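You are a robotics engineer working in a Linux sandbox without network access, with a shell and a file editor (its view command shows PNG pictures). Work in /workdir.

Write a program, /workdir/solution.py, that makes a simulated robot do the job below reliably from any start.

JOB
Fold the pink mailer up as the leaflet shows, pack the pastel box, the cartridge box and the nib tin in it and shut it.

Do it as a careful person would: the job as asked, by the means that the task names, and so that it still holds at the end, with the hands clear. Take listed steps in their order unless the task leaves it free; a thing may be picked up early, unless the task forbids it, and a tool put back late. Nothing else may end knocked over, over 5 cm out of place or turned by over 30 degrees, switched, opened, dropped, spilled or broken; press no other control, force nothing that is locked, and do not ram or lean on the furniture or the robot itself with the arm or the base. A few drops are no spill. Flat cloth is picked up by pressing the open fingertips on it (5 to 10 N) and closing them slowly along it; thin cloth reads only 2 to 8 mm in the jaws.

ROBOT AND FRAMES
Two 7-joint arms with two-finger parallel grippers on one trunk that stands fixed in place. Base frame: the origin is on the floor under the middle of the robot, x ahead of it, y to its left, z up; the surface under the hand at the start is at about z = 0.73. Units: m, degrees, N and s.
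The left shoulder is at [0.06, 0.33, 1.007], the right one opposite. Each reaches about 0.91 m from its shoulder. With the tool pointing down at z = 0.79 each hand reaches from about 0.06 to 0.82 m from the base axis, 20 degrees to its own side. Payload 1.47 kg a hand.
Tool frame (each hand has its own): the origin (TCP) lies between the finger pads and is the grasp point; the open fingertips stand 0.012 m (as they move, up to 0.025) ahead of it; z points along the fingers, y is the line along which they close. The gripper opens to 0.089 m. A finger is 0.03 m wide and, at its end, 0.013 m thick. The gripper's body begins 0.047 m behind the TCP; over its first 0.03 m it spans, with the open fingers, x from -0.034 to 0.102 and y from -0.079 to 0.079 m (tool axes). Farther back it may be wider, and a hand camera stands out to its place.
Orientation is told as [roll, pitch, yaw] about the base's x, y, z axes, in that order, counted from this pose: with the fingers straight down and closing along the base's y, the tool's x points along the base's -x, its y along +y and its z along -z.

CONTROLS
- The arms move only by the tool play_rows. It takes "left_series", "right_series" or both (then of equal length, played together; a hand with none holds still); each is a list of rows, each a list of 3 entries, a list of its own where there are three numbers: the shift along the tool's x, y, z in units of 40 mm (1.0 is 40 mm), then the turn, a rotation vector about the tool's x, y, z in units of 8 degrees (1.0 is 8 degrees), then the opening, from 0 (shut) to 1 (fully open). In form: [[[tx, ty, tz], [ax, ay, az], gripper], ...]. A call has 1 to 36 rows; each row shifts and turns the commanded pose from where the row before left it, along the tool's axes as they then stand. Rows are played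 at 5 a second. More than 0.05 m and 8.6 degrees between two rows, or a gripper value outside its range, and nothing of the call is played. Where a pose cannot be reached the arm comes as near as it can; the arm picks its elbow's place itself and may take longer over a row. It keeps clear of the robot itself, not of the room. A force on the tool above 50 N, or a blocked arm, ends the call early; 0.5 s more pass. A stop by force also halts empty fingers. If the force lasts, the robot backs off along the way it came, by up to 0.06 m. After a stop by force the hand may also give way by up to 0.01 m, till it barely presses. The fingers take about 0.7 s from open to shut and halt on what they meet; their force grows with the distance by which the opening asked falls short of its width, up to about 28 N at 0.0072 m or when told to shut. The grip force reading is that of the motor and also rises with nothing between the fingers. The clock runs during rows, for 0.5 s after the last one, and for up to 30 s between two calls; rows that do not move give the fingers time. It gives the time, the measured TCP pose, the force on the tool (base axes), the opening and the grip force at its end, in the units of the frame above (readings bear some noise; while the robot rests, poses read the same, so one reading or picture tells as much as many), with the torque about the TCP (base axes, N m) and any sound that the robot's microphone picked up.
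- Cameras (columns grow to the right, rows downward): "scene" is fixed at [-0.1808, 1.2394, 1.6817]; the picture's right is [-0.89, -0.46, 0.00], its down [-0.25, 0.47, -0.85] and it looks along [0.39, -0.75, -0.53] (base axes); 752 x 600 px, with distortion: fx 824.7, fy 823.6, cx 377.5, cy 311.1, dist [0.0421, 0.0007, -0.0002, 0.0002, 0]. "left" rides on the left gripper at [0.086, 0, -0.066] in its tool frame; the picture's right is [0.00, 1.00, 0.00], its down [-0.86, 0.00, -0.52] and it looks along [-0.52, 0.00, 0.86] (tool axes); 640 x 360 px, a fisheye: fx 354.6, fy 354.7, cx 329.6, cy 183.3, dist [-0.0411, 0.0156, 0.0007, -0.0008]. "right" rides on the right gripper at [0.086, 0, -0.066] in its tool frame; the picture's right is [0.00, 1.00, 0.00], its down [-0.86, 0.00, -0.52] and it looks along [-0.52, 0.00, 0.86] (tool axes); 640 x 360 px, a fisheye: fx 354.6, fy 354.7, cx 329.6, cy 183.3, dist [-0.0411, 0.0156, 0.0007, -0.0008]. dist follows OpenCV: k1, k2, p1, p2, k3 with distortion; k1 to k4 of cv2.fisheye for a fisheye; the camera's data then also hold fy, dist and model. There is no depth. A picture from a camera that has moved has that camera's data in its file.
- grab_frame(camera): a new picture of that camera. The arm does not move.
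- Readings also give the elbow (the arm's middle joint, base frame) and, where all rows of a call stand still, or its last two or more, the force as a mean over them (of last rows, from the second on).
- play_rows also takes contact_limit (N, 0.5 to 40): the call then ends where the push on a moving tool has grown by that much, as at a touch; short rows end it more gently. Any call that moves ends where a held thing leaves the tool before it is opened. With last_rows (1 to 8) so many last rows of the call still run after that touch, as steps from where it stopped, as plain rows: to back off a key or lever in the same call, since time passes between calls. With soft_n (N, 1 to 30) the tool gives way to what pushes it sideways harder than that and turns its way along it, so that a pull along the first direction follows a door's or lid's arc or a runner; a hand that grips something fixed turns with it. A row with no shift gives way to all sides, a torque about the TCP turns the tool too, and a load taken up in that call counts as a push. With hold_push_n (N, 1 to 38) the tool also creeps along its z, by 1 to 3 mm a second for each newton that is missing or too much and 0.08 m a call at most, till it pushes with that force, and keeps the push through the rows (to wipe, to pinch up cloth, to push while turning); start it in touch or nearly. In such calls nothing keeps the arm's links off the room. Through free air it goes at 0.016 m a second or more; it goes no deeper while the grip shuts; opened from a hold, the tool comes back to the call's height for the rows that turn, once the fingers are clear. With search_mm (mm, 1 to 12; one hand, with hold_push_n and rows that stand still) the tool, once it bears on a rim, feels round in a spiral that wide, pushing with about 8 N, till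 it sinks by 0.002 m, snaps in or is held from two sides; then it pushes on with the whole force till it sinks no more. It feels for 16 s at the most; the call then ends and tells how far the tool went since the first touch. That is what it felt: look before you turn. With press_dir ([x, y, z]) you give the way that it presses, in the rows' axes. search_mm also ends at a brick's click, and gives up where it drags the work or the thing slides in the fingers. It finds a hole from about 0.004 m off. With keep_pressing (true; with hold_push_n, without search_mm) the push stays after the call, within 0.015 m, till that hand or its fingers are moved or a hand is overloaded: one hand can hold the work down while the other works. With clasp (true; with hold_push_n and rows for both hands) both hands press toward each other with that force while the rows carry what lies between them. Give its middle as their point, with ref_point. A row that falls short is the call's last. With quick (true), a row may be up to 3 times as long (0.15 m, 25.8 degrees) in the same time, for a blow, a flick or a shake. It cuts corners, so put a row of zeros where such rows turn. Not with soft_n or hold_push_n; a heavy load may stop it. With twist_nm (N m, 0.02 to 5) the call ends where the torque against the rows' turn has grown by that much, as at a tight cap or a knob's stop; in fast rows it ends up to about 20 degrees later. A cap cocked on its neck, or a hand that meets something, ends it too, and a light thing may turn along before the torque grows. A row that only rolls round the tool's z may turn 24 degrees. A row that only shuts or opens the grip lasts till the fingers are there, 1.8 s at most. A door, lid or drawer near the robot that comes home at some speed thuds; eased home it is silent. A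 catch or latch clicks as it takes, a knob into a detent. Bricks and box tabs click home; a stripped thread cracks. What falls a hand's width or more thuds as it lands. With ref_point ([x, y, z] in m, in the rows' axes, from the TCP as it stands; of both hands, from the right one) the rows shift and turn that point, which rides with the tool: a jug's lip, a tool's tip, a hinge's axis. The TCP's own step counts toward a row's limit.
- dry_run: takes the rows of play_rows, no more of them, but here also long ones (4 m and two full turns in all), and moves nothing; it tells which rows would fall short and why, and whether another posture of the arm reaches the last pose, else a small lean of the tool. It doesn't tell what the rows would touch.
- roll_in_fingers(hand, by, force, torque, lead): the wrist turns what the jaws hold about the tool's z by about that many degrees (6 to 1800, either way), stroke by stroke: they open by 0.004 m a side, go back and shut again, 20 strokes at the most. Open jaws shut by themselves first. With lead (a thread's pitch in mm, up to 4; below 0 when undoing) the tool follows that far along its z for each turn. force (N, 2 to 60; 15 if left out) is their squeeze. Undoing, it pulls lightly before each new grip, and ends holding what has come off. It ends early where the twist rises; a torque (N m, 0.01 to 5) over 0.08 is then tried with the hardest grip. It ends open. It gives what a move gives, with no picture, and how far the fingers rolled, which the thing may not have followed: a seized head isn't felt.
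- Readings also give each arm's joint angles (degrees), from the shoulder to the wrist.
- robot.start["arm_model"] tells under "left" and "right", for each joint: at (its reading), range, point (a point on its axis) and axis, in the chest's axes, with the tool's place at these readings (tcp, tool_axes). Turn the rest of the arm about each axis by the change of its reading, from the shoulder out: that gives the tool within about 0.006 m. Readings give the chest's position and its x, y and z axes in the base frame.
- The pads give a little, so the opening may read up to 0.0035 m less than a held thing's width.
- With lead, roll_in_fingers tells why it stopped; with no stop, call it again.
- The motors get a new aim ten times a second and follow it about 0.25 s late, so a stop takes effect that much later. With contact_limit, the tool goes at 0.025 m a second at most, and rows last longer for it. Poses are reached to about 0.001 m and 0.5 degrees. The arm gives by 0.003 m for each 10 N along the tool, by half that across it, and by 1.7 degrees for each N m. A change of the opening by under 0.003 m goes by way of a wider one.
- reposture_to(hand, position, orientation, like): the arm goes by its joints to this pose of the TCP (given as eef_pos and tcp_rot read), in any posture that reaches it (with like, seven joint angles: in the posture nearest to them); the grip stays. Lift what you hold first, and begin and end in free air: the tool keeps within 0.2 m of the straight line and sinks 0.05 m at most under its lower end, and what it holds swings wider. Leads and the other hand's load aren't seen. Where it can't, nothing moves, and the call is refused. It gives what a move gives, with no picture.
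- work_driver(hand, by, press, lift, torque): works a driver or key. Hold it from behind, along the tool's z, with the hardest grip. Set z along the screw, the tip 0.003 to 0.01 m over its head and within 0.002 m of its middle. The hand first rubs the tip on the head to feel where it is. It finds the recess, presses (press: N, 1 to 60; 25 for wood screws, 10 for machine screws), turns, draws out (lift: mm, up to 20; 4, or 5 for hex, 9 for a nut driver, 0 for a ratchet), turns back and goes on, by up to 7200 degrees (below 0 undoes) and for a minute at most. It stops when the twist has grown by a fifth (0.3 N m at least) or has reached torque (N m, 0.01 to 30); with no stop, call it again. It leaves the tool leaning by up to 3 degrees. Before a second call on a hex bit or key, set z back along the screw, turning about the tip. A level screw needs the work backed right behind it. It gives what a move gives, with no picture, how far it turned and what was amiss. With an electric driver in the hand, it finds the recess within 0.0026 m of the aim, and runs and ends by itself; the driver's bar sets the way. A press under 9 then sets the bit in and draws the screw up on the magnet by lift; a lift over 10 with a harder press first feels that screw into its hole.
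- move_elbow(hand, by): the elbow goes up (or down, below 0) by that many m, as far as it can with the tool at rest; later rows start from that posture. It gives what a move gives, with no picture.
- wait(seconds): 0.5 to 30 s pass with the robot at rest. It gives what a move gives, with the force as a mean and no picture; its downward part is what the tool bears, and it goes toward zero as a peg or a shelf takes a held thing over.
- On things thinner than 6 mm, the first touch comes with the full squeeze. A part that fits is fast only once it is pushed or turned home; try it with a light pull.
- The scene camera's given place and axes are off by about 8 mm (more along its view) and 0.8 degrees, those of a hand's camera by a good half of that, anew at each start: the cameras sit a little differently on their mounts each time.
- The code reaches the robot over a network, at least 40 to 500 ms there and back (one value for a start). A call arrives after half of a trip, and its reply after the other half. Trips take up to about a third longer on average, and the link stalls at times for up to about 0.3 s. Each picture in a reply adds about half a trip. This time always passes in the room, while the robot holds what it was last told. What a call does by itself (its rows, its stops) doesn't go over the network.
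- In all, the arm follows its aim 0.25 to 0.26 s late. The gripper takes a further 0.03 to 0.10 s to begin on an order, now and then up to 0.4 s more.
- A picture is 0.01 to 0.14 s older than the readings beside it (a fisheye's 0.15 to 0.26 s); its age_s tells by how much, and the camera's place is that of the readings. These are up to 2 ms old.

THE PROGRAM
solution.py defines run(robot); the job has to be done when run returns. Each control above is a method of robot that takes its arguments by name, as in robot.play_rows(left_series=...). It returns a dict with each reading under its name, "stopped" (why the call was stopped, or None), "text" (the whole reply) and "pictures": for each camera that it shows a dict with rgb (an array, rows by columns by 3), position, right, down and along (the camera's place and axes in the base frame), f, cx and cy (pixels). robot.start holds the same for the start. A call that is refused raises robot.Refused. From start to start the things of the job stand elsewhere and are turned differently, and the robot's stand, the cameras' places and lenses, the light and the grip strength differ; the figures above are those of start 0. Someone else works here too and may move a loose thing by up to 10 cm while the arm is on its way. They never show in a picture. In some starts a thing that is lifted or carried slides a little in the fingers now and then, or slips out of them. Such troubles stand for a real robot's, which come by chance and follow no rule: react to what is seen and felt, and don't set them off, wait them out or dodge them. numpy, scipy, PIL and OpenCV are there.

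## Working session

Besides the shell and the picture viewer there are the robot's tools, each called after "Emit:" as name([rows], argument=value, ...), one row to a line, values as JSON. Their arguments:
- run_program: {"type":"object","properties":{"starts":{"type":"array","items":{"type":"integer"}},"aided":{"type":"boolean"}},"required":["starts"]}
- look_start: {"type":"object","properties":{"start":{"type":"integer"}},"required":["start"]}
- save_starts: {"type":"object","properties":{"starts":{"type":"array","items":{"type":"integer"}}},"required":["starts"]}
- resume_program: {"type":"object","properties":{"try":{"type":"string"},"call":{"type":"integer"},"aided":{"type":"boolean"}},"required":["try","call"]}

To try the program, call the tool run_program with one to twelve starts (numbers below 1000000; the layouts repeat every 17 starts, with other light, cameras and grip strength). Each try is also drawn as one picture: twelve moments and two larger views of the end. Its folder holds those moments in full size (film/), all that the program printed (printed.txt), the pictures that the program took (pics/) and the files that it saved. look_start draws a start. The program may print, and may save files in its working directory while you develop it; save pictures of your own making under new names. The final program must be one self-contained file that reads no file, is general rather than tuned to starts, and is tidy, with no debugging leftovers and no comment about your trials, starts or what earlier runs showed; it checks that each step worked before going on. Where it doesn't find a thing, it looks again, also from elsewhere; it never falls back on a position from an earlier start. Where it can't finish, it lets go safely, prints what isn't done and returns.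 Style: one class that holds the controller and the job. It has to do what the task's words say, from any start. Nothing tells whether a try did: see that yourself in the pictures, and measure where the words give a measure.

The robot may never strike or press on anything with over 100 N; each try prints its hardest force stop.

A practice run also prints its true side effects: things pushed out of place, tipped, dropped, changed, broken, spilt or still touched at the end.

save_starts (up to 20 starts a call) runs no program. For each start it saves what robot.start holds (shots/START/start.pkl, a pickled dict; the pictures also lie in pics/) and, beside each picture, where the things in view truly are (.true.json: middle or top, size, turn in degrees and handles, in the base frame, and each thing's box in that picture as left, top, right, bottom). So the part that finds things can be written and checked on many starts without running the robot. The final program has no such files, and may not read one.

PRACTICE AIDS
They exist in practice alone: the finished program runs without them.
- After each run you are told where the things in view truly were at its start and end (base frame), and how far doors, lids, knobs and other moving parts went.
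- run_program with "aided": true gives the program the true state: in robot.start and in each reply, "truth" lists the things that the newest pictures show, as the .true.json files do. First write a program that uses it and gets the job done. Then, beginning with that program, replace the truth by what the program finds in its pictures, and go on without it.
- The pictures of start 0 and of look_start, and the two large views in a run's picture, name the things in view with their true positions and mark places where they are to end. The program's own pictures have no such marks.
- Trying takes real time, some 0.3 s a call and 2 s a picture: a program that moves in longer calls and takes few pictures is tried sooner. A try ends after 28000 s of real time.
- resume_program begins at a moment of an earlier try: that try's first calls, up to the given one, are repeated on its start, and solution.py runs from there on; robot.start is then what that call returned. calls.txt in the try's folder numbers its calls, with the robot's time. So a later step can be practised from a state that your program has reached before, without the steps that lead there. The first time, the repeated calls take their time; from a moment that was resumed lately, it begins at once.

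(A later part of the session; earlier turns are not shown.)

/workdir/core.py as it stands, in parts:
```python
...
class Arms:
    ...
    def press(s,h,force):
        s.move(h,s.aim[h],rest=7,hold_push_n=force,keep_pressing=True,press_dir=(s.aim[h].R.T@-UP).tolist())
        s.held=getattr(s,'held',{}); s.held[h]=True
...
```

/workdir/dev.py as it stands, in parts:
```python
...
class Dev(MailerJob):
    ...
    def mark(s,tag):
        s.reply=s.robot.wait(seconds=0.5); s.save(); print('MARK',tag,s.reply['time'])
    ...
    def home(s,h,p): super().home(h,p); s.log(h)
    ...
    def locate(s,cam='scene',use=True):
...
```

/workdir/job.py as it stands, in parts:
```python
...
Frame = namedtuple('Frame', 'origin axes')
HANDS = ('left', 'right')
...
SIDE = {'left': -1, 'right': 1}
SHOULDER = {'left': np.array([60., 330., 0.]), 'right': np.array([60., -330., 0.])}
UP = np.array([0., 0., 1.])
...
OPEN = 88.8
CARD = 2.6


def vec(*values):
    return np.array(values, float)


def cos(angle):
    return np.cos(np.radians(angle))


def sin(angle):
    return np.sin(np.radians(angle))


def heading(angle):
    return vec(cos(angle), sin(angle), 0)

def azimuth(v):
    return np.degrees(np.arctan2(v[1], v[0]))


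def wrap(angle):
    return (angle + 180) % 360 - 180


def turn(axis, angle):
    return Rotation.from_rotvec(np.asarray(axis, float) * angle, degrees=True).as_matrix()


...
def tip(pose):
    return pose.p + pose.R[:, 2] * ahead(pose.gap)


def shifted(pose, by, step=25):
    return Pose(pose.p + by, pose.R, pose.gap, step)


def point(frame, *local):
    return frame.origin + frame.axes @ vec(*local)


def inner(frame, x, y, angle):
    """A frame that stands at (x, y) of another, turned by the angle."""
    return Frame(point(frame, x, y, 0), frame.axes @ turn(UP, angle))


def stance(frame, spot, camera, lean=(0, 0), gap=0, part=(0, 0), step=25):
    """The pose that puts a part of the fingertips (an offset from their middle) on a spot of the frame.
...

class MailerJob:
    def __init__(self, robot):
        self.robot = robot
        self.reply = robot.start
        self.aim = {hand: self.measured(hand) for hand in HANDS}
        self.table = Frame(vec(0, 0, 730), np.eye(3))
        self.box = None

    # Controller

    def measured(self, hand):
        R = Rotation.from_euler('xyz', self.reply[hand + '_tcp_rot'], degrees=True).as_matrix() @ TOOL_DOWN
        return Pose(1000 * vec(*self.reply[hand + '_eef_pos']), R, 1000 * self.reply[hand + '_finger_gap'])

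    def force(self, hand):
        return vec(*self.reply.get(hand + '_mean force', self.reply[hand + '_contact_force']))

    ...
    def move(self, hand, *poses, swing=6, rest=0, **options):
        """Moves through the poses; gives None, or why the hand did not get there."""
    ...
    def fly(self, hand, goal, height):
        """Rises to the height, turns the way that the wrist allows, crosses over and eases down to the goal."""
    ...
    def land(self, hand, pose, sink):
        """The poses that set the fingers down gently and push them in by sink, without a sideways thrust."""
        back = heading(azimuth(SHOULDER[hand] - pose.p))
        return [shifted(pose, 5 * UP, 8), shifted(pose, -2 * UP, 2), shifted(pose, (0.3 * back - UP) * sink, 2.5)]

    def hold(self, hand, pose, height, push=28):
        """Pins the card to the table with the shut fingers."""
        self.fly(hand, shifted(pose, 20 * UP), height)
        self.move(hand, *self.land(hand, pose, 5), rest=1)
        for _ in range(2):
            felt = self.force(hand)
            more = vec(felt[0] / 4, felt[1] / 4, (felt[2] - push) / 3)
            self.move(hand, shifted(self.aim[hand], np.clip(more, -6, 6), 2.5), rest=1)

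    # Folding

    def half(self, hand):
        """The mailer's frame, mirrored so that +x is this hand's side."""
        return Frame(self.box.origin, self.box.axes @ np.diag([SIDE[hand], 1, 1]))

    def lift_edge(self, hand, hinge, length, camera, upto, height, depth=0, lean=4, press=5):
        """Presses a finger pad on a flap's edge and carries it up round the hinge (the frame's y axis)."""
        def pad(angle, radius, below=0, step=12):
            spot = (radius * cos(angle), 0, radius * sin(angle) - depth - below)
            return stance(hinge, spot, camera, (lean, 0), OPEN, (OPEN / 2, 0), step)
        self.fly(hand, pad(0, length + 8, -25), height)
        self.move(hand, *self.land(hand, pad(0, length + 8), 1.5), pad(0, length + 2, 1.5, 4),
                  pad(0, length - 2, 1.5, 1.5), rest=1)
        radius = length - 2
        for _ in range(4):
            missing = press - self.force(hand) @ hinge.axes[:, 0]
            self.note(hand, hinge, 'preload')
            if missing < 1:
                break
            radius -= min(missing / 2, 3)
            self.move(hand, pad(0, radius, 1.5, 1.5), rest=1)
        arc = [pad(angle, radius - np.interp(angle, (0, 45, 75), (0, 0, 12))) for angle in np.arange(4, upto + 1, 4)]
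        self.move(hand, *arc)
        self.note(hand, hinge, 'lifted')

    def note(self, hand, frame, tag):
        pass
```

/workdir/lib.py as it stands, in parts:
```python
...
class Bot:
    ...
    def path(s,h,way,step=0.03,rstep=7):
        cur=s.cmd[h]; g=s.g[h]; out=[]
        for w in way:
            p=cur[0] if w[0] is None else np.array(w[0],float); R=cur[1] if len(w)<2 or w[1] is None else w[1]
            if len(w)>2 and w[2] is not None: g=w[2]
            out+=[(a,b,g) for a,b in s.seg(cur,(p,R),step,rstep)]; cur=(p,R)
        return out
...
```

View /workdir/v/b.png

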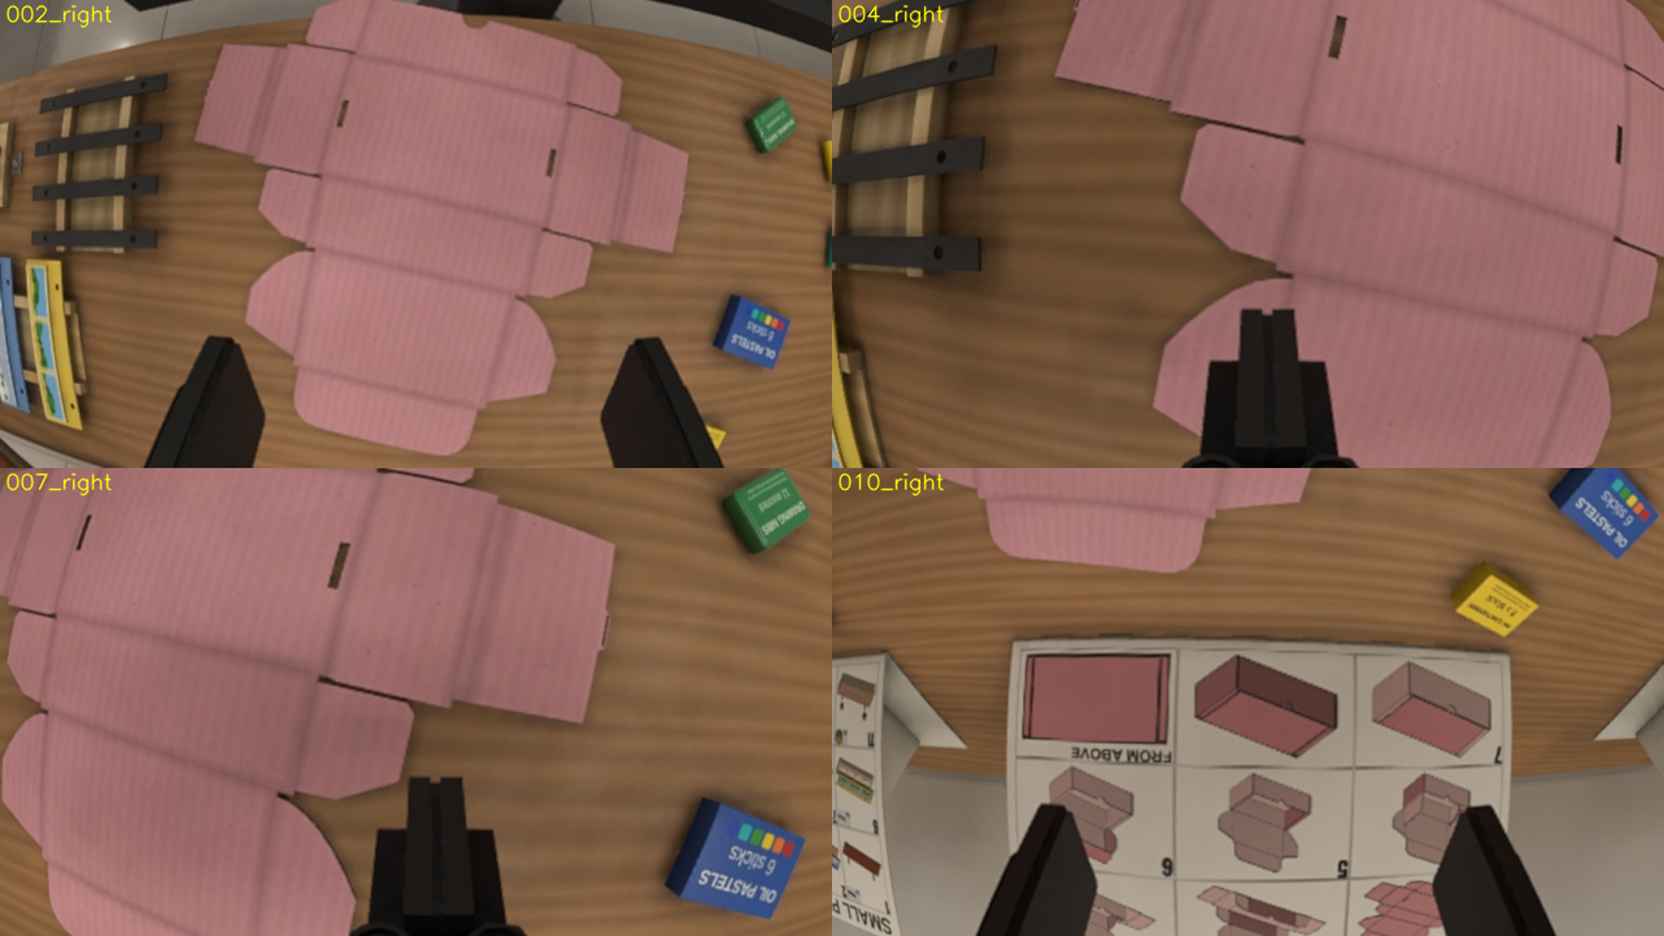

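```bash
cd /workdir && python3 - <<'EOF'
s=open('job.py').read()
s=s.replace('''CARD = 2.6
''','''CARD = 2.6

# The flat blank in mm: x to its right side, y toward its lid, from the middle of its floor.
HALF_OUTLINE = [(85, -104), (85, -102), (106, -100.5), (130, -85), (130, -51), (143, -50), (150, -46.5), (203.5, -43),
                (203.5, 43), (150, 46.5), (143, 50), (130, 51), (130, 85), (106, 100.5), (85, 103), (77.3, 107),
                (92, 110), (107, 124), (123.5, 148), (123.5, 177), (77.3, 192), (73, 198.5), (73, 228), (67, 242),
                (53, 248)]
OUTLINE = np.array(HALF_OUTLINE + [(-x, y) for x, y in HALF_OUTLINE[::-1]])
# Where a finger can push the blank: x, y, the middle heading of the push and how far it may stray from that.
PINS = [(141, 61, 225, 50), (141, -61, 135, 50), (109, 111, 185, 55), (84, 203, 216, 40), (185, 55, 266, 10),
        (185, -55, 94, 10), (45, -115, 90, 10), (25, 259, 270, 10)]
BALANCE = 49j
GYRATION = 122
CELL = 4
MAP_CORNER = 100 - 800j
MAP_SHAPE = (250, 400)
''')
s=s.replace('''class MailerJob:
''','''def along_outline(corners, spacing):
    """Evenly spaced points round a polygon, as complex numbers."""
    ring = np.r_[corners, corners[:1]] @ (1, 1j)
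    run = np.r_[0, np.cumsum(abs(np.diff(ring)))]
    return np.interp(np.arange(0, run[-1], spacing), run, ring)


def pushes():
    """Each push of the blank: the finger's spot, its way in, the push's direction and the blank's turn per mm."""
    found = []
    for x, y, middle, spread in PINS:
        for angle in np.linspace(middle - spread, middle + spread, 2 * (spread // 10) + 1):
            push = np.array([complex(x, y), complex(cos(middle), sin(middle)), complex(cos(angle), sin(angle))])
            found += [push, -push.conj()]
    spot, inward, direction = np.array(found).T
    return spot, inward, direction, ((spot - BALANCE).conj() * direction).imag / GYRATION ** 2


def pushed(middle, yaw, direction, curve, length):
    """Where a push leaves the blank's middle of balance, and its yaw in radians."""
    swing = curve * length
    return middle + direction * np.exp(1j * (yaw + swing / 2)) * length * np.sinc(swing / 2 / np.pi), yaw + swing


class MailerJob:
''')
s=s.replace('''    # Folding
''','''    def press(self, hand, toward, newtons, give=0.4, most=12):
        """Moves on toward something till it pushes back with this force; tells whether it does."""
        for _ in range(6):
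            missing = newtons + self.force(hand) @ toward
            if abs(missing) < max(1, 0.2 * newtons):
                return True
            more = np.clip(missing * give, -3, min(3, most))
            most -= more
            if abs(more) < 0.2 or self.move(hand, shifted(self.aim[hand], toward * more, 1.5), rest=2):
                break
        return False

    # Placing the blank

    def clearance(self, spots):
        """How far spots of the table (complex numbers) are from things that must not be touched."""
        cells = (spots - MAP_CORNER) / CELL
        return self.room[np.clip(cells.real.astype(int), 0, MAP_SHAPE[0] - 1),
                         np.clip(cells.imag.astype(int), 0, MAP_SHAPE[1] - 1)]

    def misplacement(self, middle, yaw):
        return np.hypot(abs(middle - self.site), 200 * np.angle(np.exp(1j * (yaw + np.pi / 2))))

    def balance(self):
        return complex(*point(self.box, 0, BALANCE.imag, 0)[:2]), np.radians(azimuth(self.box.axes[:, 0]))

    def plan_push(self):
        """The first push (hand, number, length) of a short series that brings the blank to the work site."""
        spot, inward, direction, curve = (v[None, :, None] for v in pushes())
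        lengths = vec(0, 8, 16, 28, 44, 62, 82, 104, 128, 154, 182)
        rim = along_outline(OUTLINE, 24) - BALANCE
        middle, yaw = (np.array([v]) for v in self.balance())
        first, best = None, (np.inf, None)
        for depth in range(1, 8):
            middles, yaws = pushed(middle[:, None, None], yaw[:, None, None], direction, curve, lengths)
            spin = np.exp(1j * yaws)
            finger = middles + spin * (spot - BALANCE - 14 * inward * (lengths == 0))
            room = self.clearance(middles[..., None] + spin[..., None] * rim).min(-1)
            free = (room >= np.minimum(room[..., :1], 14)) & (middles.real > self.edge + 70)
            free &= (self.clearance(finger) > 30) & (finger.real > max(self.edge, 240))
            reach = [abs(finger - complex(*SHOULDER[hand][:2])) for hand in HANDS]
            able = [np.logical_and.accumulate(free & (r > 240) & (r < 700), -1) for r in reach]
            cost = np.where((able[0] | able[1]) & (lengths > 0), self.misplacement(middles, yaws), np.inf).ravel()
            order = np.argsort(cost)[:np.isfinite(cost).sum()]
            if not len(order):
                break
            middles, yaws = middles.ravel()[order], yaws.ravel()[order]
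            grain = max(6, min(30, cost[order[0]] / 4))
            cells = np.round(np.c_[middles.real, middles.imag, 150 * yaws] / grain)
            keep = np.sort(np.unique(cells, axis=0, return_index=True)[1])[:70]
            parent, number, length = np.unravel_index(order[keep], finger.shape)
            if first is None:
                left = able[0] & (~able[1] | (reach[0] < reach[1]))
                first = np.c_[~left[parent, number, length], number, lengths[length]]
            else:
                first = first[parent]
            middle, yaw = middles[keep], yaws[keep]
            score = max(cost[order[0]], 8) + 6 * depth
            if score < best[0]:
                best = score, first[0]
            if cost[order[0]] < 12:
                break
        return None if best[1] is None else (HANDS[int(best[1][0])], int(best[1][1]), best[1][2])

    def push_blank(self, hand, number, length):
        spot, inward, direction, curve = (v[number] for v in pushes())
        middles, yaws = pushed(*self.balance(), direction, curve, np.linspace(0, length, int(length // 12) + 2))
        track = middles + np.exp(1j * yaws) * (spot - BALANCE)
        track = np.r_[track[0] - 14 * inward * np.exp(1j * yaws[0]), track]
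        camera = -90 * SIDE[hand] + wrap(2 * np.degrees(yaws.mean()) + 180 * (spot.imag > 240)) / 2 % 90 - 45
        poses = [stance(self.table, (z.real, z.imag, 0), camera) for z in track]
        self.fly(hand, shifted(poses[0], 20 * UP), 100)
        self.move(hand, *self.land(hand, poses[0], 3))
        self.press(hand, -UP, 6)
        sunk = self.aim[hand].p - poses[0].p
        self.move(hand, shifted(poses[1], sunk, 7), *(shifted(pose, sunk, 14) for pose in poses[2:]))
        away = -6 * inward * np.exp(1j * yaws[-1])
        self.move(hand, shifted(poses[-1], vec(away.real, away.imag, 0), 4), shifted(poses[-1], vec(away.real, away.imag, 25)))

    # Folding
''')
s=s.replace("camera = -90 * SIDE[hand] + wrap(2 * np.degrees(yaws.mean()) + 180 * (spot.imag > 240)) / 2 % 90 - 45","camera = 90 * SIDE[hand] + wrap(4 * np.degrees(yaws.mean())) / 4")
i=s.index('    def lift_edge'); j=s.index('    def note')
s=s[:i]+'''    def lift_edge(self, hand, hinge, length, camera, arc, height, lean=4, press=6):
        """Presses a finger pad on a flap's edge and carries it up round the hinge (the frame's y axis).

        arc lists angles of the flap, each with the fingertip's distance from the hinge less the flap's length.
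        """
        def pad(angle, radius, step=12):
            spot = (radius * cos(angle), 0, radius * sin(angle))
            return stance(hinge, spot, camera, (lean, 0), OPEN, (OPEN / 2, 0), step)
        outward = hinge.axes[:, 0]
        self.fly(hand, shifted(pad(0, length + 8), 20 * UP), height)
        self.move(hand, *self.land(hand, pad(0, length + 8), 2), rest=2)
        self.press(hand, -UP, 3)
        self.note(hand, hinge, 'landed')
        self.move(hand, shifted(self.aim[hand], -6 * outward, 4), shifted(self.aim[hand], -11 * outward, 1.5), rest=2)
        self.press(hand, -outward, press + 1.5, 0.3)
        self.note(hand, hinge, 'preload')
        offset = self.aim[hand].p - pad(0, length).p
        angles = np.arange(4, arc[-1][0] + 1, 4)
        poses = [shifted(pad(angle, length + np.interp(angle, *zip(*arc))), offset * np.interp(angle, (45, 90), (1, 0)), 14)
                 for angle in angles]
        self.move(hand, *poses[:9], rest=2)
        self.note(hand, hinge, 'raised')
        self.move(hand, *poses[9:], rest=2)
        self.note(hand, hinge, 'lifted')

'''+s[j:]
open('job.py','w').write(s)
d=open('dev.py').read()
d+='''    def truthmap(s,edge=230):
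        import cv2
        occ=np.zeros(MAP_SHAPE,np.uint8); X,Y=np.meshgrid(MAP_CORNER.real+CELL*(np.arange(MAP_SHAPE[0])+.5),MAP_CORNER.imag+CELL*(np.arange(MAP_SHAPE[1])+.5),indexing='ij')
        occ[(Y<-350)|(Y>270)|(X>650)]=1
        s.room=cv2.distanceTransform(1-occ,cv2.DIST_L2,5)*CELL; s.edge=edge
    def place(s,site):
        s.truthmap(); s.site=site
        for k in range(8):
            e=s.misplacement(*s.balance())
            if e<14: break
            h,n,L=s.plan_push(); P=[v[n] for v in pushes()]; m,y=pushed(*s.balance(),P[2],P[3],L); o=m-BALANCE*np.exp(1j*y)
            print('err %.0f push'%e,h,P[0],'%.0f'%np.angle(P[2],True),L,'-> %.0f %.0f %.1f'%(o.real,o.imag,np.degrees(y)))
            s.push_blank(h,n,L); s.park(h); s.locate()
    def park(s,h,height=120):
        s.fly(h,stance(s.table,(380,-300*SIDE[h],200),-90*SIDE[h],gap=s.aim[h].gap),height)
'''
open('dev.py','w').write(d)
EOF
python3 - <<'EOF'
import sys; sys.path.insert(0,'/workdir')
from dev import *
import time
s=Dev.__new__(Dev); s.truthmap(); s.site=409-60j
for st in [(305,-68,-90),(336,-126,-103),(420,-30,45),(450,-30,137)]:
    s.box=Frame(vec(st[0],st[1],730),turn(UP,st[2])); print(st)
    for k in range(8):
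        e=s.misplacement(*s.balance())
        if e<14: break
        t=time.time(); r=s.plan_push()
        if r is None: print('none'); break
        h,n,L=r; P=[v[n] for v in pushes()]; m,y=pushed(*s.balance(),P[2],P[3],L); o=m-BALANCE*np.exp(1j*y)
        print('err %.0f push'%e,h,P[0],'%.0f'%np.angle(P[2],True),L,'-> %.0f %.0f %.1f'%(o.real,o.imag,np.degrees(y)),'%.1fs'%(time.time()-t))
        s.box=Frame(vec(o.real,o.imag,730),turn(UP,np.degrees(y)))
EOF
```

```text
(305, -68, -90)
err 56 push right (109+111j) 141 44.0 -> 329 -46 -70.2 0.6s
err 83 push left (-109+111j) 39 44.0 -> 359 -59 -90.0 0.0s
(336, -126, -103)
err 93 push right (109+111j) 174 82.0 -> 346 -65 -79.9 0.3s
err 38 push left (-185-55j) 76 16.0 -> 361 -59 -89.4 0.0s
(420, -30, 45)
err 476 push right (185+55j) -84 128.0 -> 361 -144 -46.0 0.6s
err 162 push right (141-61j) 175 128.0 -> 315 14 -93.9 0.3s
err 84 push left (-141-61j) 35 82.0 -> 359 -58 -91.0 0.0s
(450, -30, 137)
err 464 push left (-141-61j) -5 104.0 -> 319 23 185.8 0.7s
err 308 push left (84+203j) -174 104.0 -> 356 61 -116.4 0.3s
err 136 push left (-141-61j) 15 104.0 -> 355 -65 -88.5 0.0s
```

```bash
cd /workdir && cat > solution.py <<'EOF'
import sys; sys.path.insert(0,'/workdir')
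from dev import *
def run(robot):
    s=Dev(robot); h='right'
    s.place(409-60j); s.mark('placed')
    s.hold('left',stance(s.half('left'),(45,25,CARD),0,(14,8)),100); s.note('left',s.box,'hold'); s.locate()
    s.mark('held')
    F=inner(s.half(h),40,-49,-90)
    s.lift_edge(h,F,55,90,[(0,0),(56,0),(88,-14),(160,-14)],100); s.note('left',s.box,'hold'); s.locate(h,False)
    s.move(h,*[stance(F,(41*cos(a),0,41*sin(a)),90,(4,0),OPEN,(OPEN/2,0),14) for a in (140,120,100,80,60)],shifted(s.aim[h],F.axes@vec(70,0,70))); s.locate(h)
    s.mark('front')
    F=inner(s.half(h),30,49,90)
    s.lift_edge(h,F,199,-90,[(0,0),(56,0),(76,-8)],130,press=4); s.note('left',s.box,'hold'); s.locate('scene',False)
EOF
```

```text
(no output)
```

Emit:
resume_program(try="045_start0", call=15, aided=true)

```text
start 0: the program ran to its end; ended at 163 s after 56 calls; force stops 0; side effects: post box is still touched; picture: runs/046_start0/film.png
truly, at the start (base frame, m): pink mailer middle [0.336, -0.126, 0.731], turned -103.0 degrees; pastel box middle [0.499, 0.161, 0.739], turned -111.0 degrees; pink mailer inside top [0.34, -0.126, 0.733], turned -103.0 degrees; cartridge box middle [0.599, 0.105, 0.738], turned -114.0 degrees; nib tin middle [0.302, 0.188, 0.738], turned -58.0 degrees; pink mailer tuck flap middle [0.553, -0.175, 0.731], turned to -0.0 degrees (shut 90.0, open 0.0); pink mailer lid middle [0.484, -0.159, 0.731], turned to -0.0 degrees (shut 90.0, open 0.0); pink mailer right lid wing middle [0.463, -0.254, 0.731], turned to 0.0 degrees (shut 90.0, open 0.0); pink mailer left lid wing middle [0.506, -0.065, 0.731], turned to 0.0 degrees (shut 90.0, open 0.0); pink mailer back wall middle [0.411, -0.143, 0.731], turned to -0.0 degrees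 (shut 90.0, open 0.0); mailer leaflet middle [0.752, -0.064, 0.863], turned -92.0 degrees; pink mailer right back ear middle [0.386, -0.246, 0.731], turned to 0.0 degrees (shut 90.0, open 0.0); pink mailer left back ear middle [0.433, -0.039, 0.731], turned to 0.0 degrees (shut 90.0, open 0.0); teal art marker cap middle [0.42, 0.289, 0.74], turned 82.0 degrees; yellow art marker cap middle [0.328, 0.286, 0.74], turned 102.0 degrees; pink mailer right outer wall middle [0.31, -0.239, 0.731], turned to -0.0 degrees (shut 90.0, open 0.0)
truly, at the end (base frame, m): pink mailer middle [0.362, -0.07, 0.731], turned -90.0 degrees; pastel box middle [0.499, 0.163, 0.739], turned -112.0 degrees; pink mailer inside top [0.366, -0.07, 0.733], turned -90.0 degrees; cartridge box middle [0.599, 0.105, 0.738], turned -114.0 degrees; nib tin middle [0.3, 0.208, 0.738], turned -68.0 degrees; pink mailer left outer wall middle [0.363, 0.046, 0.732], turned to 0.1 degrees (shut 90.0, open 0.0); pink mailer back wall middle [0.439, -0.07, 0.732], turned to 0.6 degrees (shut 90.0, open 0.0); pink mailer left back ear middle [0.438, 0.036, 0.732], turned to 0.1 degrees (shut 90.0, open 0.0); pink mailer left wall top middle [0.363, 0.077, 0.732], turned to 0.6 degrees (shut 90.0, open 0.0); pink mailer left front ear middle [0.288, 0.037, 0.732], turned to 0.0 degrees (shut 90.0, open 0.0); pink mailer front wall middle [0.286, -0.069, 0.732], turned to 0.4 degrees (shut 90.0, open 0.0); pink mailer left inner wall middle [0.363, 0.107, 0.732], turned to 0.0 degrees (shut 90.0, open 0.0); pink mailer left lid wing middle [0.514, 0.026, 0.732], turned to 0.1 degrees (shut 90.0, open 0.0); pink mailer lid middle [0.513, -0.071, 0.732], turned to -0.9 degrees (shut 90.0, open 0.0); pink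 mailer right back ear middle [0.436, -0.176, 0.732], turned to 0.1 degrees (shut 90.0, open 0.0); pink mailer right outer wall middle [0.361, -0.186, 0.732], turned to 0.1 degrees (shut 90.0, open 0.0)
truly, parts that move: pink mailer tuck flap turns from 90 (shut) to 0 (open) degrees: -0 at the start, -0 to 1 on the way, 1 at the end; pink mailer lid turns from 90 (shut) to 0 (open) degrees: -0 at the start, -0.9 to 0.1 on the way, -0.9 at the end; pink mailer right lid wing turns from 90 (shut) to 0 (open) degrees: 0 at the start, -0.1 to 0.1 on the way, 0 at the end; pink mailer left lid wing turns from 90 (shut) to 0 (open) degrees: 0 at the start, 0 to 0.1 on the way, 0.1 at the end; pink mailer back wall turns from 90 (shut) to 0 (open) degrees: -0 at the start, -0.1 to 0.6 on the way, 0.6 at the end; pink mailer right back ear turns from 90 (shut) to 0 (open) degrees: 0 at the start, 0 to 0.1 on the way, 0.1 at the end; pink mailer left back ear turns from 90 (shut) to 0 (open) degrees: 0 at the start, 0 to 0.1 on the way, 0.1 at the end; pink mailer right outer wall turns from 90 (shut) to 0 (open) degrees: -0 at the start, -0 to 0.1 on the way, 0.1 at the end
restored 1.1
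err 56 push right (109+111j) 141 44.0 -> 329 -46 -70.2
   at [333. -29.] -78.0 tilt 0 t=53 
err 65 push left (-141+61j) 5 44.0 -> 344 -68 -82.1
   at [339.3 -72.5] -81.8 tilt 0 t=68 
err 36 push left (-141-61j) 95 16.0 -> 355 -62 -91.0
   at [363. -60.] -85.0 tilt 0 t=84 
err 18 push left (-84+203j) -6 8.0 -> 362 -64 -89.4
   at [361.7 -69. ] -90.2 tilt 0 t=99 
MARK placed 101.0
   hold l tip [-46.1  25.7   5.8] err [ 1.8  4.1 13.1] gap 0.0/22 F [-4.2 -4.  25.4]
   at [361.8 -69.1] -90.2 tilt 0 t=110 
MARK held 112.2
   landed r tip [19.   0.3  3.5] err [-0.3 -0.2  0.3] gap 88.8/0 F [1.2 1.8 3.6]
   preload r tip [10.1  0.4  3.2] err [ 2.8  0.  -0.1] gap 89.2/0 F [ 6.1 -0.1  8.6]
   raised r tip [-3.9 -0.1 34.9] err [-0.5 -0.5 -0.6] gap 88.8/0 F [ 0.1  0.2 -0.1]
   lifted r tip [-81.4  -0.   16.8] err [ 1.4 -0.  -0.3] gap 88.8/0 F [ 0.  -0.   0.1]
   hold l tip [-45.8  26.2   5.9] err [ 2.1  4.6 13.2] gap 0.0/22 F [-1.5 -2.3 22.8]
   at [363.  -69.7] -89.9 tilt 0 t=139 
   at [362.9 -69.8] -89.8 tilt 0 t=143 
MARK front 144.6
   landed r tip [164.2   0.2   3.3] err [2.  0.4 2.1] gap 89.2/0 F [-0.5 -0.5  2.3]
   preload r tip [153.3  -1.5   3.1] err [ 2.9 -1.2  2. ] gap 88.9/0 F [ 5.7 -0.5  0.9]
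   raised r tip [112.9  -0.3 117.4] err [ 0.6 -0.1 -0.7] gap 88.9/0 F [-0.1  0.3  0.3]
   lifted r tip [  1.    0.3 187. ] err [ 0.4  0.4 -0.8] gap 88.9/0 F [-0.1 -0.1  0. ]
   hold l tip [-46.3  25.3   5.9] err [ 2.1  4.4 13.2] gap 0.0/22 F [-1.8 -2.2 23.1]
   at [362.  -69.5] -90.4 tilt 0 t=162
```

```bash
cd /workdir && for r in 023 026; do echo == $r; cat runs/${r}_start0/solution.py; cut -c1-200 runs/${r}_start0/printed.txt | head -30; done; cat runs/046_start0/log.txt | tail -22 | cut -c1-150
```

```text
== 023
import sys; sys.path.insert(0,'/workdir')
from lib import *
O=A(0.354,-0.115,0.73); RM=rz(-103.7)
def W(x,y,z): return O+RM@A(x,y,z)/1000
def D(*v): return RM@A(*v)
def M(p): return RM.T@(p-O)*1000
def run(robot):
    b=Bot(robot)
    def tcp(tip,R,gap=0): return tip-R[:,2]*ahead(gap)
    G=0.0888
    R=tool([0,0,-1],D(1,0,0))
    print(R[:,0])
    def corner():
        p,R=b.pose('left'); return M(p+R[:,2]*ahead(G)-R[:,1]*G/2)
    def sh(t): print(t,'corner',np.round(corner(),1),'F',np.round(RM.T@b.F('left'),2),'hold',np.round(RM.T@b.F('right'),1))
    def look(): b.pic('left'); b.angles()
    Rr=rax(D(0,1,0),30)@tool([0,0,-1],D(0,1,0))
    Y=28
    def at(x,z,tilt):
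        Rt=rax(D(0,-1,0),tilt)@R
        return (W(x,Y,z)-Rt[:,2]*ahead(G)+Rt[:,1]*G/2,Rt,1)
    b.go('right',(tcp(W(40,Y,100),Rr),Rr,0),(tcp(W(40,Y,20),Rr),Rr,0),step=0.02,hold=2)
    b.go('right',(None,),hold=10,hold_push_n=14,keep_pressing=True,press_dir=list(b.cmd['right'][1].T@A(0,0,-1)))
    b.go('left',(W(-230,Y,200),E(0,0,20),1),at(-220,100,4),at(-220,15,4),step=0.02,hold=1)
    b.go('left',at(-220,-6,4),step=0.002,contact_limit=3); sh('table'); b.sync('left'); z0=corner()[2]
    for x in (-212,-208,-206,-204,-202,-200,-198):
        b.go('left',at(x,z0-1,4),step=0.002,hold=3); sh(x)
    look()
    x=-198
    for z in (2,4,6,9,12):
        b.go('left',at(x+z*z/230,z,4+z*2.5),step=0.002,rstep=2,hold=3); sh(z)
    look()
    b.go('left',at(x+16,12,40),step=0.004,hold=2); sh('under'); look()
[ 0.9715 -0.2368  0.    ]
  STOP stopped in row 9 (left hand): the force on the tool changed by as much as was asked; the c
table corner [-220.7   28.7    0.6] F [ 0.17 -0.68  1.2 ] hold [ 2.8 -3.1 12.4]
-212 corner [-211.7   28.     0.5] F [-0.83  1.25  2.01] hold [ 2.9 -2.7 12.7]
-208 corner [-207.1   26.1    0.5] F [-0.49 -0.31  0.77] hold [ 3.1 -2.7 14.3]
-206 corner [-204.9   26.7    0.5] F [-0.25  0.06 -0.14] hold [ 2.4 -2.7 13. ]
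-204 corner [-203.6   27.     0.4] F [-1.14  0.13  1.79] hold [ 2.6 -2.4 12.9]
-202 corner [-203.    26.6    0.4] F [-2.61 -0.77  1.62] hold [ 2.6 -2.5 12.5]
-200 corner [-203.    26.7    0.5] F [-5.51 -0.34  1.97] hold [ 1.5 -2.2 15. ]
-198 corner [-202.8   26.6    0.3] F [-7.72 -0.66  2.45] hold [ 1.8 -2.1 15.3]
   truth  [0.354, -0.115, 0.731] (-104.0, 0) {}
2 corner [-202.2   26.     1.5] F [-7.36  1.02  0.26] hold [ 3.2 -2.3 13.1]
4 corner [-201.8   26.8    3.4] F [-5.7  -0.25  0.16] hold [ 3.7 -2.4 12.7]
6 corner [-201.3   27.5    6.1] F [-6.1   0.67  0.32] hold [ 3.5 -1.5 14.3]
9 corner [-200.6   28.5    9.1] F [-5.97 -0.18  0.36] hold [ 3.  -1.2 14.4]
12 corner [-200.1   28.    13.1] F [-5.31  0.62  0.2 ] hold [ 3.4 -1.6 15. ]
   truth  [0.354, -0.116, 0.731] (-104.0, 0) {'liw': 4, 'low': 2, 'lwt': 4}
under corner [-190.3   28.7   14.1] F [-12.66  -0.97   2.06] hold [ 6.3 -1.4 13.1]
   truth  [0.353, -0.125, 0.731] (-104.0, 0) {'liw': 7, 'lwt': 6, 'rbe': 0, 'rfe': 0, 'row': 0}
== 026
import sys; sys.path.insert(0,'/workdir')
from lib import *
O=A(0.354,-0.115,0.73); RM=rz(-103.7)
def W(x,y,z): return O+RM@A(x,y,z)/1000
def D(*v): return RM@A(*v)
def M(p): return RM.T@(p-O)*1000
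def run(robot):
    b=Bot(robot)
    def tcp(tip,R,gap=0): return tip-R[:,2]*ahead(gap)
    R=tool([0,0,-1],D(0,1,0))
    def corner():
        p,R=b.pose('left'); return M(p+R[:,2]*0.0244-R[:,0]*0.015)
    def sh(t):
        c=corner(); F=-RM.T@b.F('left'); u=-77.3-c[0]; w=c[2]-1.3
        print(t,'corner',np.round(c,1),'F',np.round(F,2),'r %.1f a %.1f M %.0f'%(np.hypot(u,w),np.degrees(np.arctan2(w,u)),F[0]*w+F[2]*u),'hold',np.round(RM.T@b.F('right'),1))
    def look(): b.pic('right'); b.angles()
    Rr=rax(D(0,1,0),30)@tool([0,0,-1],D(0,1,0))
    Y=162
    def at(x,z,tilt):
        Rt=rax(D(0,-1,0),tilt)@R
        return (W(x,Y,z)-Rt[:,2]*0.0244+Rt[:,0]*0.015,Rt,0)
    def arc(a,r,tilt=2.5):
        t=np.radians(a); return at(-77.3-r*np.cos(t),1.3+r*np.sin(t),tilt)
    b.go('right',(tcp(W(50,Y,100),Rr),Rr,0),(tcp(W(50,Y,20),Rr),Rr,0),step=0.02,hold=2)
    b.go('right',(None,),hold=10,hold_push_n=20,keep_pressing=True,press_dir=list(b.cmd['right'][1].T@A(0,0,-1)))
    b.go('left',(W(-200,Y-50,200),E(0,0,120),0),(W(-170,Y-30,150),E(0,0,220),0),at(-135,100,2.5),at(-135,15,2.5),step=0.02,hold=1)
    b.go('left',at(-135,-6,2.5),step=0.002,contact_limit=3); sh('table'); b.sync('left'); z0=corner()[2]
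    b.go('left',at(-126,z0-0.7,2.5),at(-117,z0-0.7,2.5),step=0.002,hold=2); sh('push')
    b.go('left',*[arc(a,40) for a in range(0,26,5)],hold=2); sh(25)
    b.go('left',*[arc(a,40) for a in range(30,56,5)],hold=2); sh(55); look()
    b.go('left',arc(55,55),at(-135,25,2.5),hold=1); look()
  STOP stopped in row 10 (left hand): the force on the tool changed by as much as was asked; the 
table corner [-135.2  160.3    1.2] F [ 0.24 -0.15 -0.6 ] r 57.9 a -0.1 M -35 hold [ 3.5 -5.  19. ]
push corner [-122.8  163.4    1. ] F [ 8.58  2.25 -3.96] r 45.5 a -0.4 M -182 hold [ 3.1 -5.3 18.4]
25 corner [-119.2  163.7   19. ] F [ 7.7   0.72 -0.74] r 45.5 a 22.9 M 105 hold [ 2.3 -4.7 18.4]
55 corner [-105.2  164.2   37.1] F [ 7.42  3.76 -7.13] r 45.4 a 52.1 M 67 hold [ 3.  -4.8 20.9]
   truth  [0.354, -0.115, 0.732] (-104.0, 0) {'llw': 52}
   truth  [0.354, -0.115, 0.732] (-104.0, 0) {'llw': 24}
l t=104.9 aim=[390.3 -18.2 776.1] err=[ 0.   2.2 -0.1] F=[-0.3 -0.2  0.3] gap=0.0 q=[18, 21, 24, 130, 16, 29, 116] 
l t=107.6 aim=[389.2 -17.1 751.1] err=[1.7 0.  8.3] F=[-5.1  2.7 18. ] gap=0.0 q=[19, 23, 23, 129, 15, 27, 117] 
l t=109.0 aim=[387.9 -16.5 747.7] err=[ 2.9 -0.7 11.6] F=[-4.8  4.3 23.3] gap=0.0 q=[19, 23, 23, 129, 15, 27, 117] 
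l t=110.3 aim=[386.7 -15.4 746.2] err=[ 4.1 -1.8 13.1] F=[-4.   4.2 25.4] gap=0.0 q=[19, 23, 23, 130, 15, 26, 116] 
r t=115.7 aim=[ 293.1 -108.8  765.2] err=[-2.3  1.3  1.4] F=[ 0.3 -0.1  0.4] gap=88.7 q=[21, -3, 24, 162, -6, 18, 141] 
r t=118.3 aim=[ 292.6 -109.3  743.2] err=[-0.7  0.5  0.9] F=[-3.8 -2.5 12.9] gap=89.6 q=[19, 4, 23, 161, -14, 14, 145] 
r t=120.0 aim=[ 292.6 -109.3  746.2] err=[-0.6 -0.7 -0.3] F=[0.2 0.2 1.4] gap=88.8 q=[19, 3, 22, 162, -16, 13, 148] 
r t=121.5 aim=[ 292.6 -109.3  745.6] err=[-0.1 -0.4  0.3] F=[0.1 0.  0.2] gap=88.8 q=[19, 3, 22, 162, -16, 13, 148] 
r t=123.0 aim=[ 292.6 -109.3  744.5] err=[ 0.1 -0.2  0.9] F=[-1.4 -2.2  5. ] gap=88.8 q=[19, 3, 23, 161, -15, 14, 146] 
r t=124.4 aim=[ 292.6 -109.3  745.3] err=[0.3 0.2 0.3] F=[-1.2 -1.8  3.6] gap=88.8 q=[19, 3, 22, 161, -16, 14, 147] 
r t=126.8 aim=[ 303.6 -109.3  745.3] err=[-1.8 -0.1  0.2] F=[-4.   1.5  5.8] gap=88.8 q=[18, 4, 22, 160, -16, 14, 146] 
r t=128.3 aim=[ 304.7 -109.3  745.3] err=[-2.8  0.  -0.1] F=[-6.1  0.2  8.6] gap=89.2 q=[18, 4, 22, 160, -15, 14, 145] 
r t=131.3 aim=[ 315.2 -109.3  777.6] err=[ 0.5  0.5 -0.6] F=[-0.1 -0.2 -0.1] gap=88.8 q=[19, -2, 23, 159, -5, 21, 136] 
r t=138.8 aim=[ 394.6 -109.2  759.2] err=[-1.4  0.  -0.3] F=[0.  0.  0.1] gap=88.8 q=[16, 11, 16, 146, -15, 20, 136] 
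r t=142.7 aim=[ 324.6 -109.   829.2] err=[ 1.8  0.5 -0.5] F=[-0.6  0.5 -0.2] gap=88.8 q=[20, -12, 22, 156, 3, 32, 129] 
r t=148.1 aim=[575.6 -99.  765.2] err=[-1.1  0.2 -1.2] F=[-0.2  0.1  0.2] gap=88.8 q=[15, 36, 10, 101, -6, 47, 118] 
r t=150.7 aim=[575.1 -99.2 743.2] err=[1.9 0.4 2.1] F=[-0.5 -0.5  2.3] gap=89.2 q=[15, 39, 10, 101, -7, 44, 118] 
r t=153.2 aim=[564.1 -99.3 743.2] err=[ 2.2 -0.8  2. ] F=[ 3.8 -0.3  1.7] gap=88.9 q=[15, 37, 10, 104, -7, 43, 118] 
r t=154.7 aim=[563.5 -99.3 743.2] err=[ 2.8 -0.8  2. ] F=[ 3.9 -0.4  1.8] gap=88.9 q=[15, 37, 10, 104, -7, 43, 118] 
r t=156.2 aim=[563.1 -99.3 743.2] err=[ 2.9 -1.2  2. ] F=[ 5.7 -0.5  0.9] gap=88.9 q=[15, 37, 10, 104, -7, 42, 118] 
r t=159.3 aim=[525.1 -99.4 860.2] err=[ 0.6 -0.1 -0.7] F=[-0.1  0.3  0.3] gap=88.9 q=[15, 19, 12, 110, -3, 54, 118] 
r t=162.5 aim=[413.4 -99.7 929.9] err=[ 0.4  0.4 -0.8] F=[-0.1 -0.1  0. ] gap=88.9 q=[17, -4, 15, 127, 3, 60, 120] 
```

```bash
cd /workdir && grep wait runs/046_start0/calls.txt; cat > solution.py <<'EOF'
import sys; sys.path.insert(0,'/workdir')
from dev import *
def trial(s,h,F,L,cam,gap,part,lean,N,stages,step,extra=0):
    def pad(a,r,st=12): return stance(F,(r*cos(a),0,r*sin(a)),cam,(lean,0),gap,(part,0),st)
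    out=F.axes[:,0]
    def sh(t):
        m=s.measured(h); c=(tip(m)-F.origin)@F.axes+vec(part*cos(lean),0,-part*sin(lean)); f=s.force(h)@F.axes; u,w=c[0],c[2]-1.3
        print('  ',t,'corner',c,'r %.1f a %.1f'%(np.hypot(u,w),np.degrees(np.arctan2(w,u))),'F',f,'M %.0f'%(f[0]*w-f[2]*u))
    s.fly(h,shifted(pad(0,L+8),20*UP),100)
    s.move(h,*s.land(h,pad(0,L+8),1.5),rest=2); sh('land')
    s.move(h,shifted(s.aim[h],-6*out,4),shifted(s.aim[h],-12*out,2),rest=2)
    s.press(h,-out,N,0.4); sh('pre')
    off=(s.aim[h].p-pad(0,L).p)@F.axes; print('   off',off)
    a0=0
    for a1 in stages:
        n=int(np.ceil(np.radians(a1-a0)*L/step))
        s.move(h,*[shifted(pad(a,L+off[0]-extra*a/30,50),UP*off[2]) for a in np.linspace(a0,a1,n+1)[1:]],rest=2); sh(a1); a0=a1
    s.move(h,shifted(s.aim[h],out*30,8),shifted(s.aim[h],out*30+UP*30)); s.locate(h)
def run(robot):
    s=Dev(robot); h='right'
    trial(s,h,inner(s.half(h),26,-49,-90),55,90,OPEN,OPEN/2,2.2,12,(5,12,35),2)
    trial(s,h,inner(s.half(h),26,49,90),199,-90,OPEN,OPEN/2,2.2,10,(2,6,15,25),4,2)
    trial(s,h,inner(s.half(h),88,28,0),115.5,0,0,-15,0,10,(3,10,20,35),3,1)
EOF
```

```text
9 24.7 s wait
15 36.5 s wait
43 101.0 s wait
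49 112.2 s wait
63 144.6 s wait
```

Emit:
resume_program(try="046_start0", call=49, aided=true)

```text
start 0: the program crashed; ended at 110 s after 0 calls; force stops 1, the hardest at 50 N; side effects: post box is still touched; picture: runs/047_start0/film.png
truly, at the start (base frame, m): pink mailer middle [0.336, -0.126, 0.731], turned -103.0 degrees; pastel box middle [0.499, 0.161, 0.739], turned -111.0 degrees; pink mailer inside top [0.34, -0.126, 0.733], turned -103.0 degrees; cartridge box middle [0.599, 0.105, 0.738], turned -114.0 degrees; nib tin middle [0.302, 0.188, 0.738], turned -58.0 degrees; pink mailer tuck flap middle [0.553, -0.175, 0.731], turned to -0.0 degrees (shut 90.0, open 0.0); pink mailer lid middle [0.484, -0.159, 0.731], turned to -0.0 degrees (shut 90.0, open 0.0); pink mailer right lid wing middle [0.463, -0.254, 0.731], turned to 0.0 degrees (shut 90.0, open 0.0); pink mailer left lid wing middle [0.506, -0.065, 0.731], turned to 0.0 degrees (shut 90.0, open 0.0); pink mailer back wall middle [0.411, -0.143, 0.731], turned to -0.0 degrees (shut 90.0, open 0.0); mailer leaflet middle [0.752, -0.064, 0.863], turned -92.0 degrees; pink mailer right back ear middle [0.386, -0.246, 0.731], turned to 0.0 degrees (shut 90.0, open 0.0); pink mailer left back ear middle [0.433, -0.039, 0.731], turned to 0.0 degrees (shut 90.0, open 0.0); teal art marker cap middle [0.42, 0.289, 0.74], turned 82.0 degrees; yellow art marker cap middle [0.328, 0.286, 0.74], turned 102.0 degrees; pink mailer right outer wall middle [0.31, -0.239, 0.731], turned to -0.0 degrees (shut 90.0, open 0.0)
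truly, at the end (base frame, m): pink mailer middle [0.342, -0.092, 0.731], turned -83.0 degrees; pastel box middle [0.499, 0.162, 0.739], turned -111.0 degrees; pink mailer inside top [0.346, -0.092, 0.733], turned -83.0 degrees; cartridge box middle [0.599, 0.105, 0.738], turned -114.0 degrees; nib tin middle [0.3, 0.208, 0.738], turned -67.0 degrees; pink mailer left outer wall middle [0.327, 0.023, 0.731], turned to 0.0 degrees (shut 90.0, open 0.0); pink mailer left back ear middle [0.402, 0.023, 0.732], turned to 0.1 degrees (shut 90.0, open 0.0); pink mailer back wall middle [0.418, -0.082, 0.731], turned to 0.0 degrees (shut 90.0, open 0.0); pink mailer left wall top middle [0.323, 0.054, 0.732], turned to 0.0 degrees (shut 90.0, open 0.0); pink mailer left front ear middle [0.254, 0.004, 0.732], turned to 0.0 degrees (shut 90.0, open 0.0); pink mailer front wall middle [0.266, -0.102, 0.732], turned to 0.0 degrees (shut 90.0, open 0.0); pink mailer left inner wall middle [0.319, 0.083, 0.732], turned to 0.0 degrees (shut 90.0, open 0.0); pink mailer left lid wing middle [0.48, 0.023, 0.732], turned to 0.1 degrees (shut 90.0, open 0.0); pink mailer lid middle [0.492, -0.073, 0.732], turned to -0.0 degrees (shut 90.0, open 0.0); pink mailer right back ear middle [0.43, -0.188, 0.732], turned to 0.2 degrees (shut 90.0, open 0.0); pink mailer right outer wall middle [0.356, -0.207, 0.732], turned to 0.0 degrees (shut 90.0, open 0.0)
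truly, parts that move: pink mailer tuck flap turns from 90 (shut) to 0 (open) degrees: -0 at the start, -0 to 0.1 on the way, 0.1 at the end; pink mailer lid turns from 90 (shut) to 0 (open) degrees: -0 at the start, -0 to 0.1 on the way, -0 at the end; pink mailer right lid wing turns from 90 (shut) to 0 (open) degrees: 0 at the start, -0.1 to 0.1 on the way, 0.1 at the end; pink mailer left lid wing turns from 90 (shut) to 0 (open) degrees: 0 at the start, 0 to 0.1 on the way, 0.1 at the end; pink mailer back wall turns from 90 (shut) to 0 (open) degrees: -0 at the start, -0 to -0 on the way, 0 at the end; pink mailer right back ear turns from 90 (shut) to 0 (open) degrees: 0 at the start, 0 to 0.2 on the way, 0.2 at the end; pink mailer left back ear turns from 90 (shut) to 0 (open) degrees: 0 at the start, 0 to 0.1 on the way, 0.1 at the end; pink mailer right outer wall turns from 90 (shut) to 0 (open) degrees: -0 at the start, -0 to -0 on the way, 0 at the end
Traceback (most recent call last):
  File "solution.py", line 21, in run
    trial(s,h,inner(s.half(h),26,-49,-90),55,90,OPEN,OPEN/2,2.2,12,(5,12,35),2)
                    ~~~~~~^^^
  File "/workdir/job.py", line 301, in half
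    return Frame(self.box.origin, self.box.axes @ np.diag([SIDE[hand], 1, 1]))
                 ^^^^^^^^^^^^^^^
AttributeError: 'NoneType' object has no attribute 'origin'
```

```bash
cd /workdir && cat >> dev.py <<'EOF'
    def restart(s,gap=0):
        for h in HANDS:
            m=s.aim[h]=s.measured(h)
            if tip(m)[2]<900: s.move(h,shifted(m,UP*15,8),shifted(m,UP*(900-tip(m)[2])))
            s.home(h,stance(s.table,(380,-300*SIDE[h],220),-90*SIDE[h]))
        s.locate()
EOF
python3 - <<'EOF'
s=open('/workdir/solution.py').read()
s=s.replace("s=Dev(robot); h='right'\n","s=Dev(robot); h='right'; s.restart()\n    s.hold('left',stance(s.half('left'),(35,25,CARD),0,(18,8)),100,30); s.note('left',s.box,'hold'); s.locate()\n")
open('/workdir/solution.py','w').write(s)
EOF
```

```text
(no output)
```

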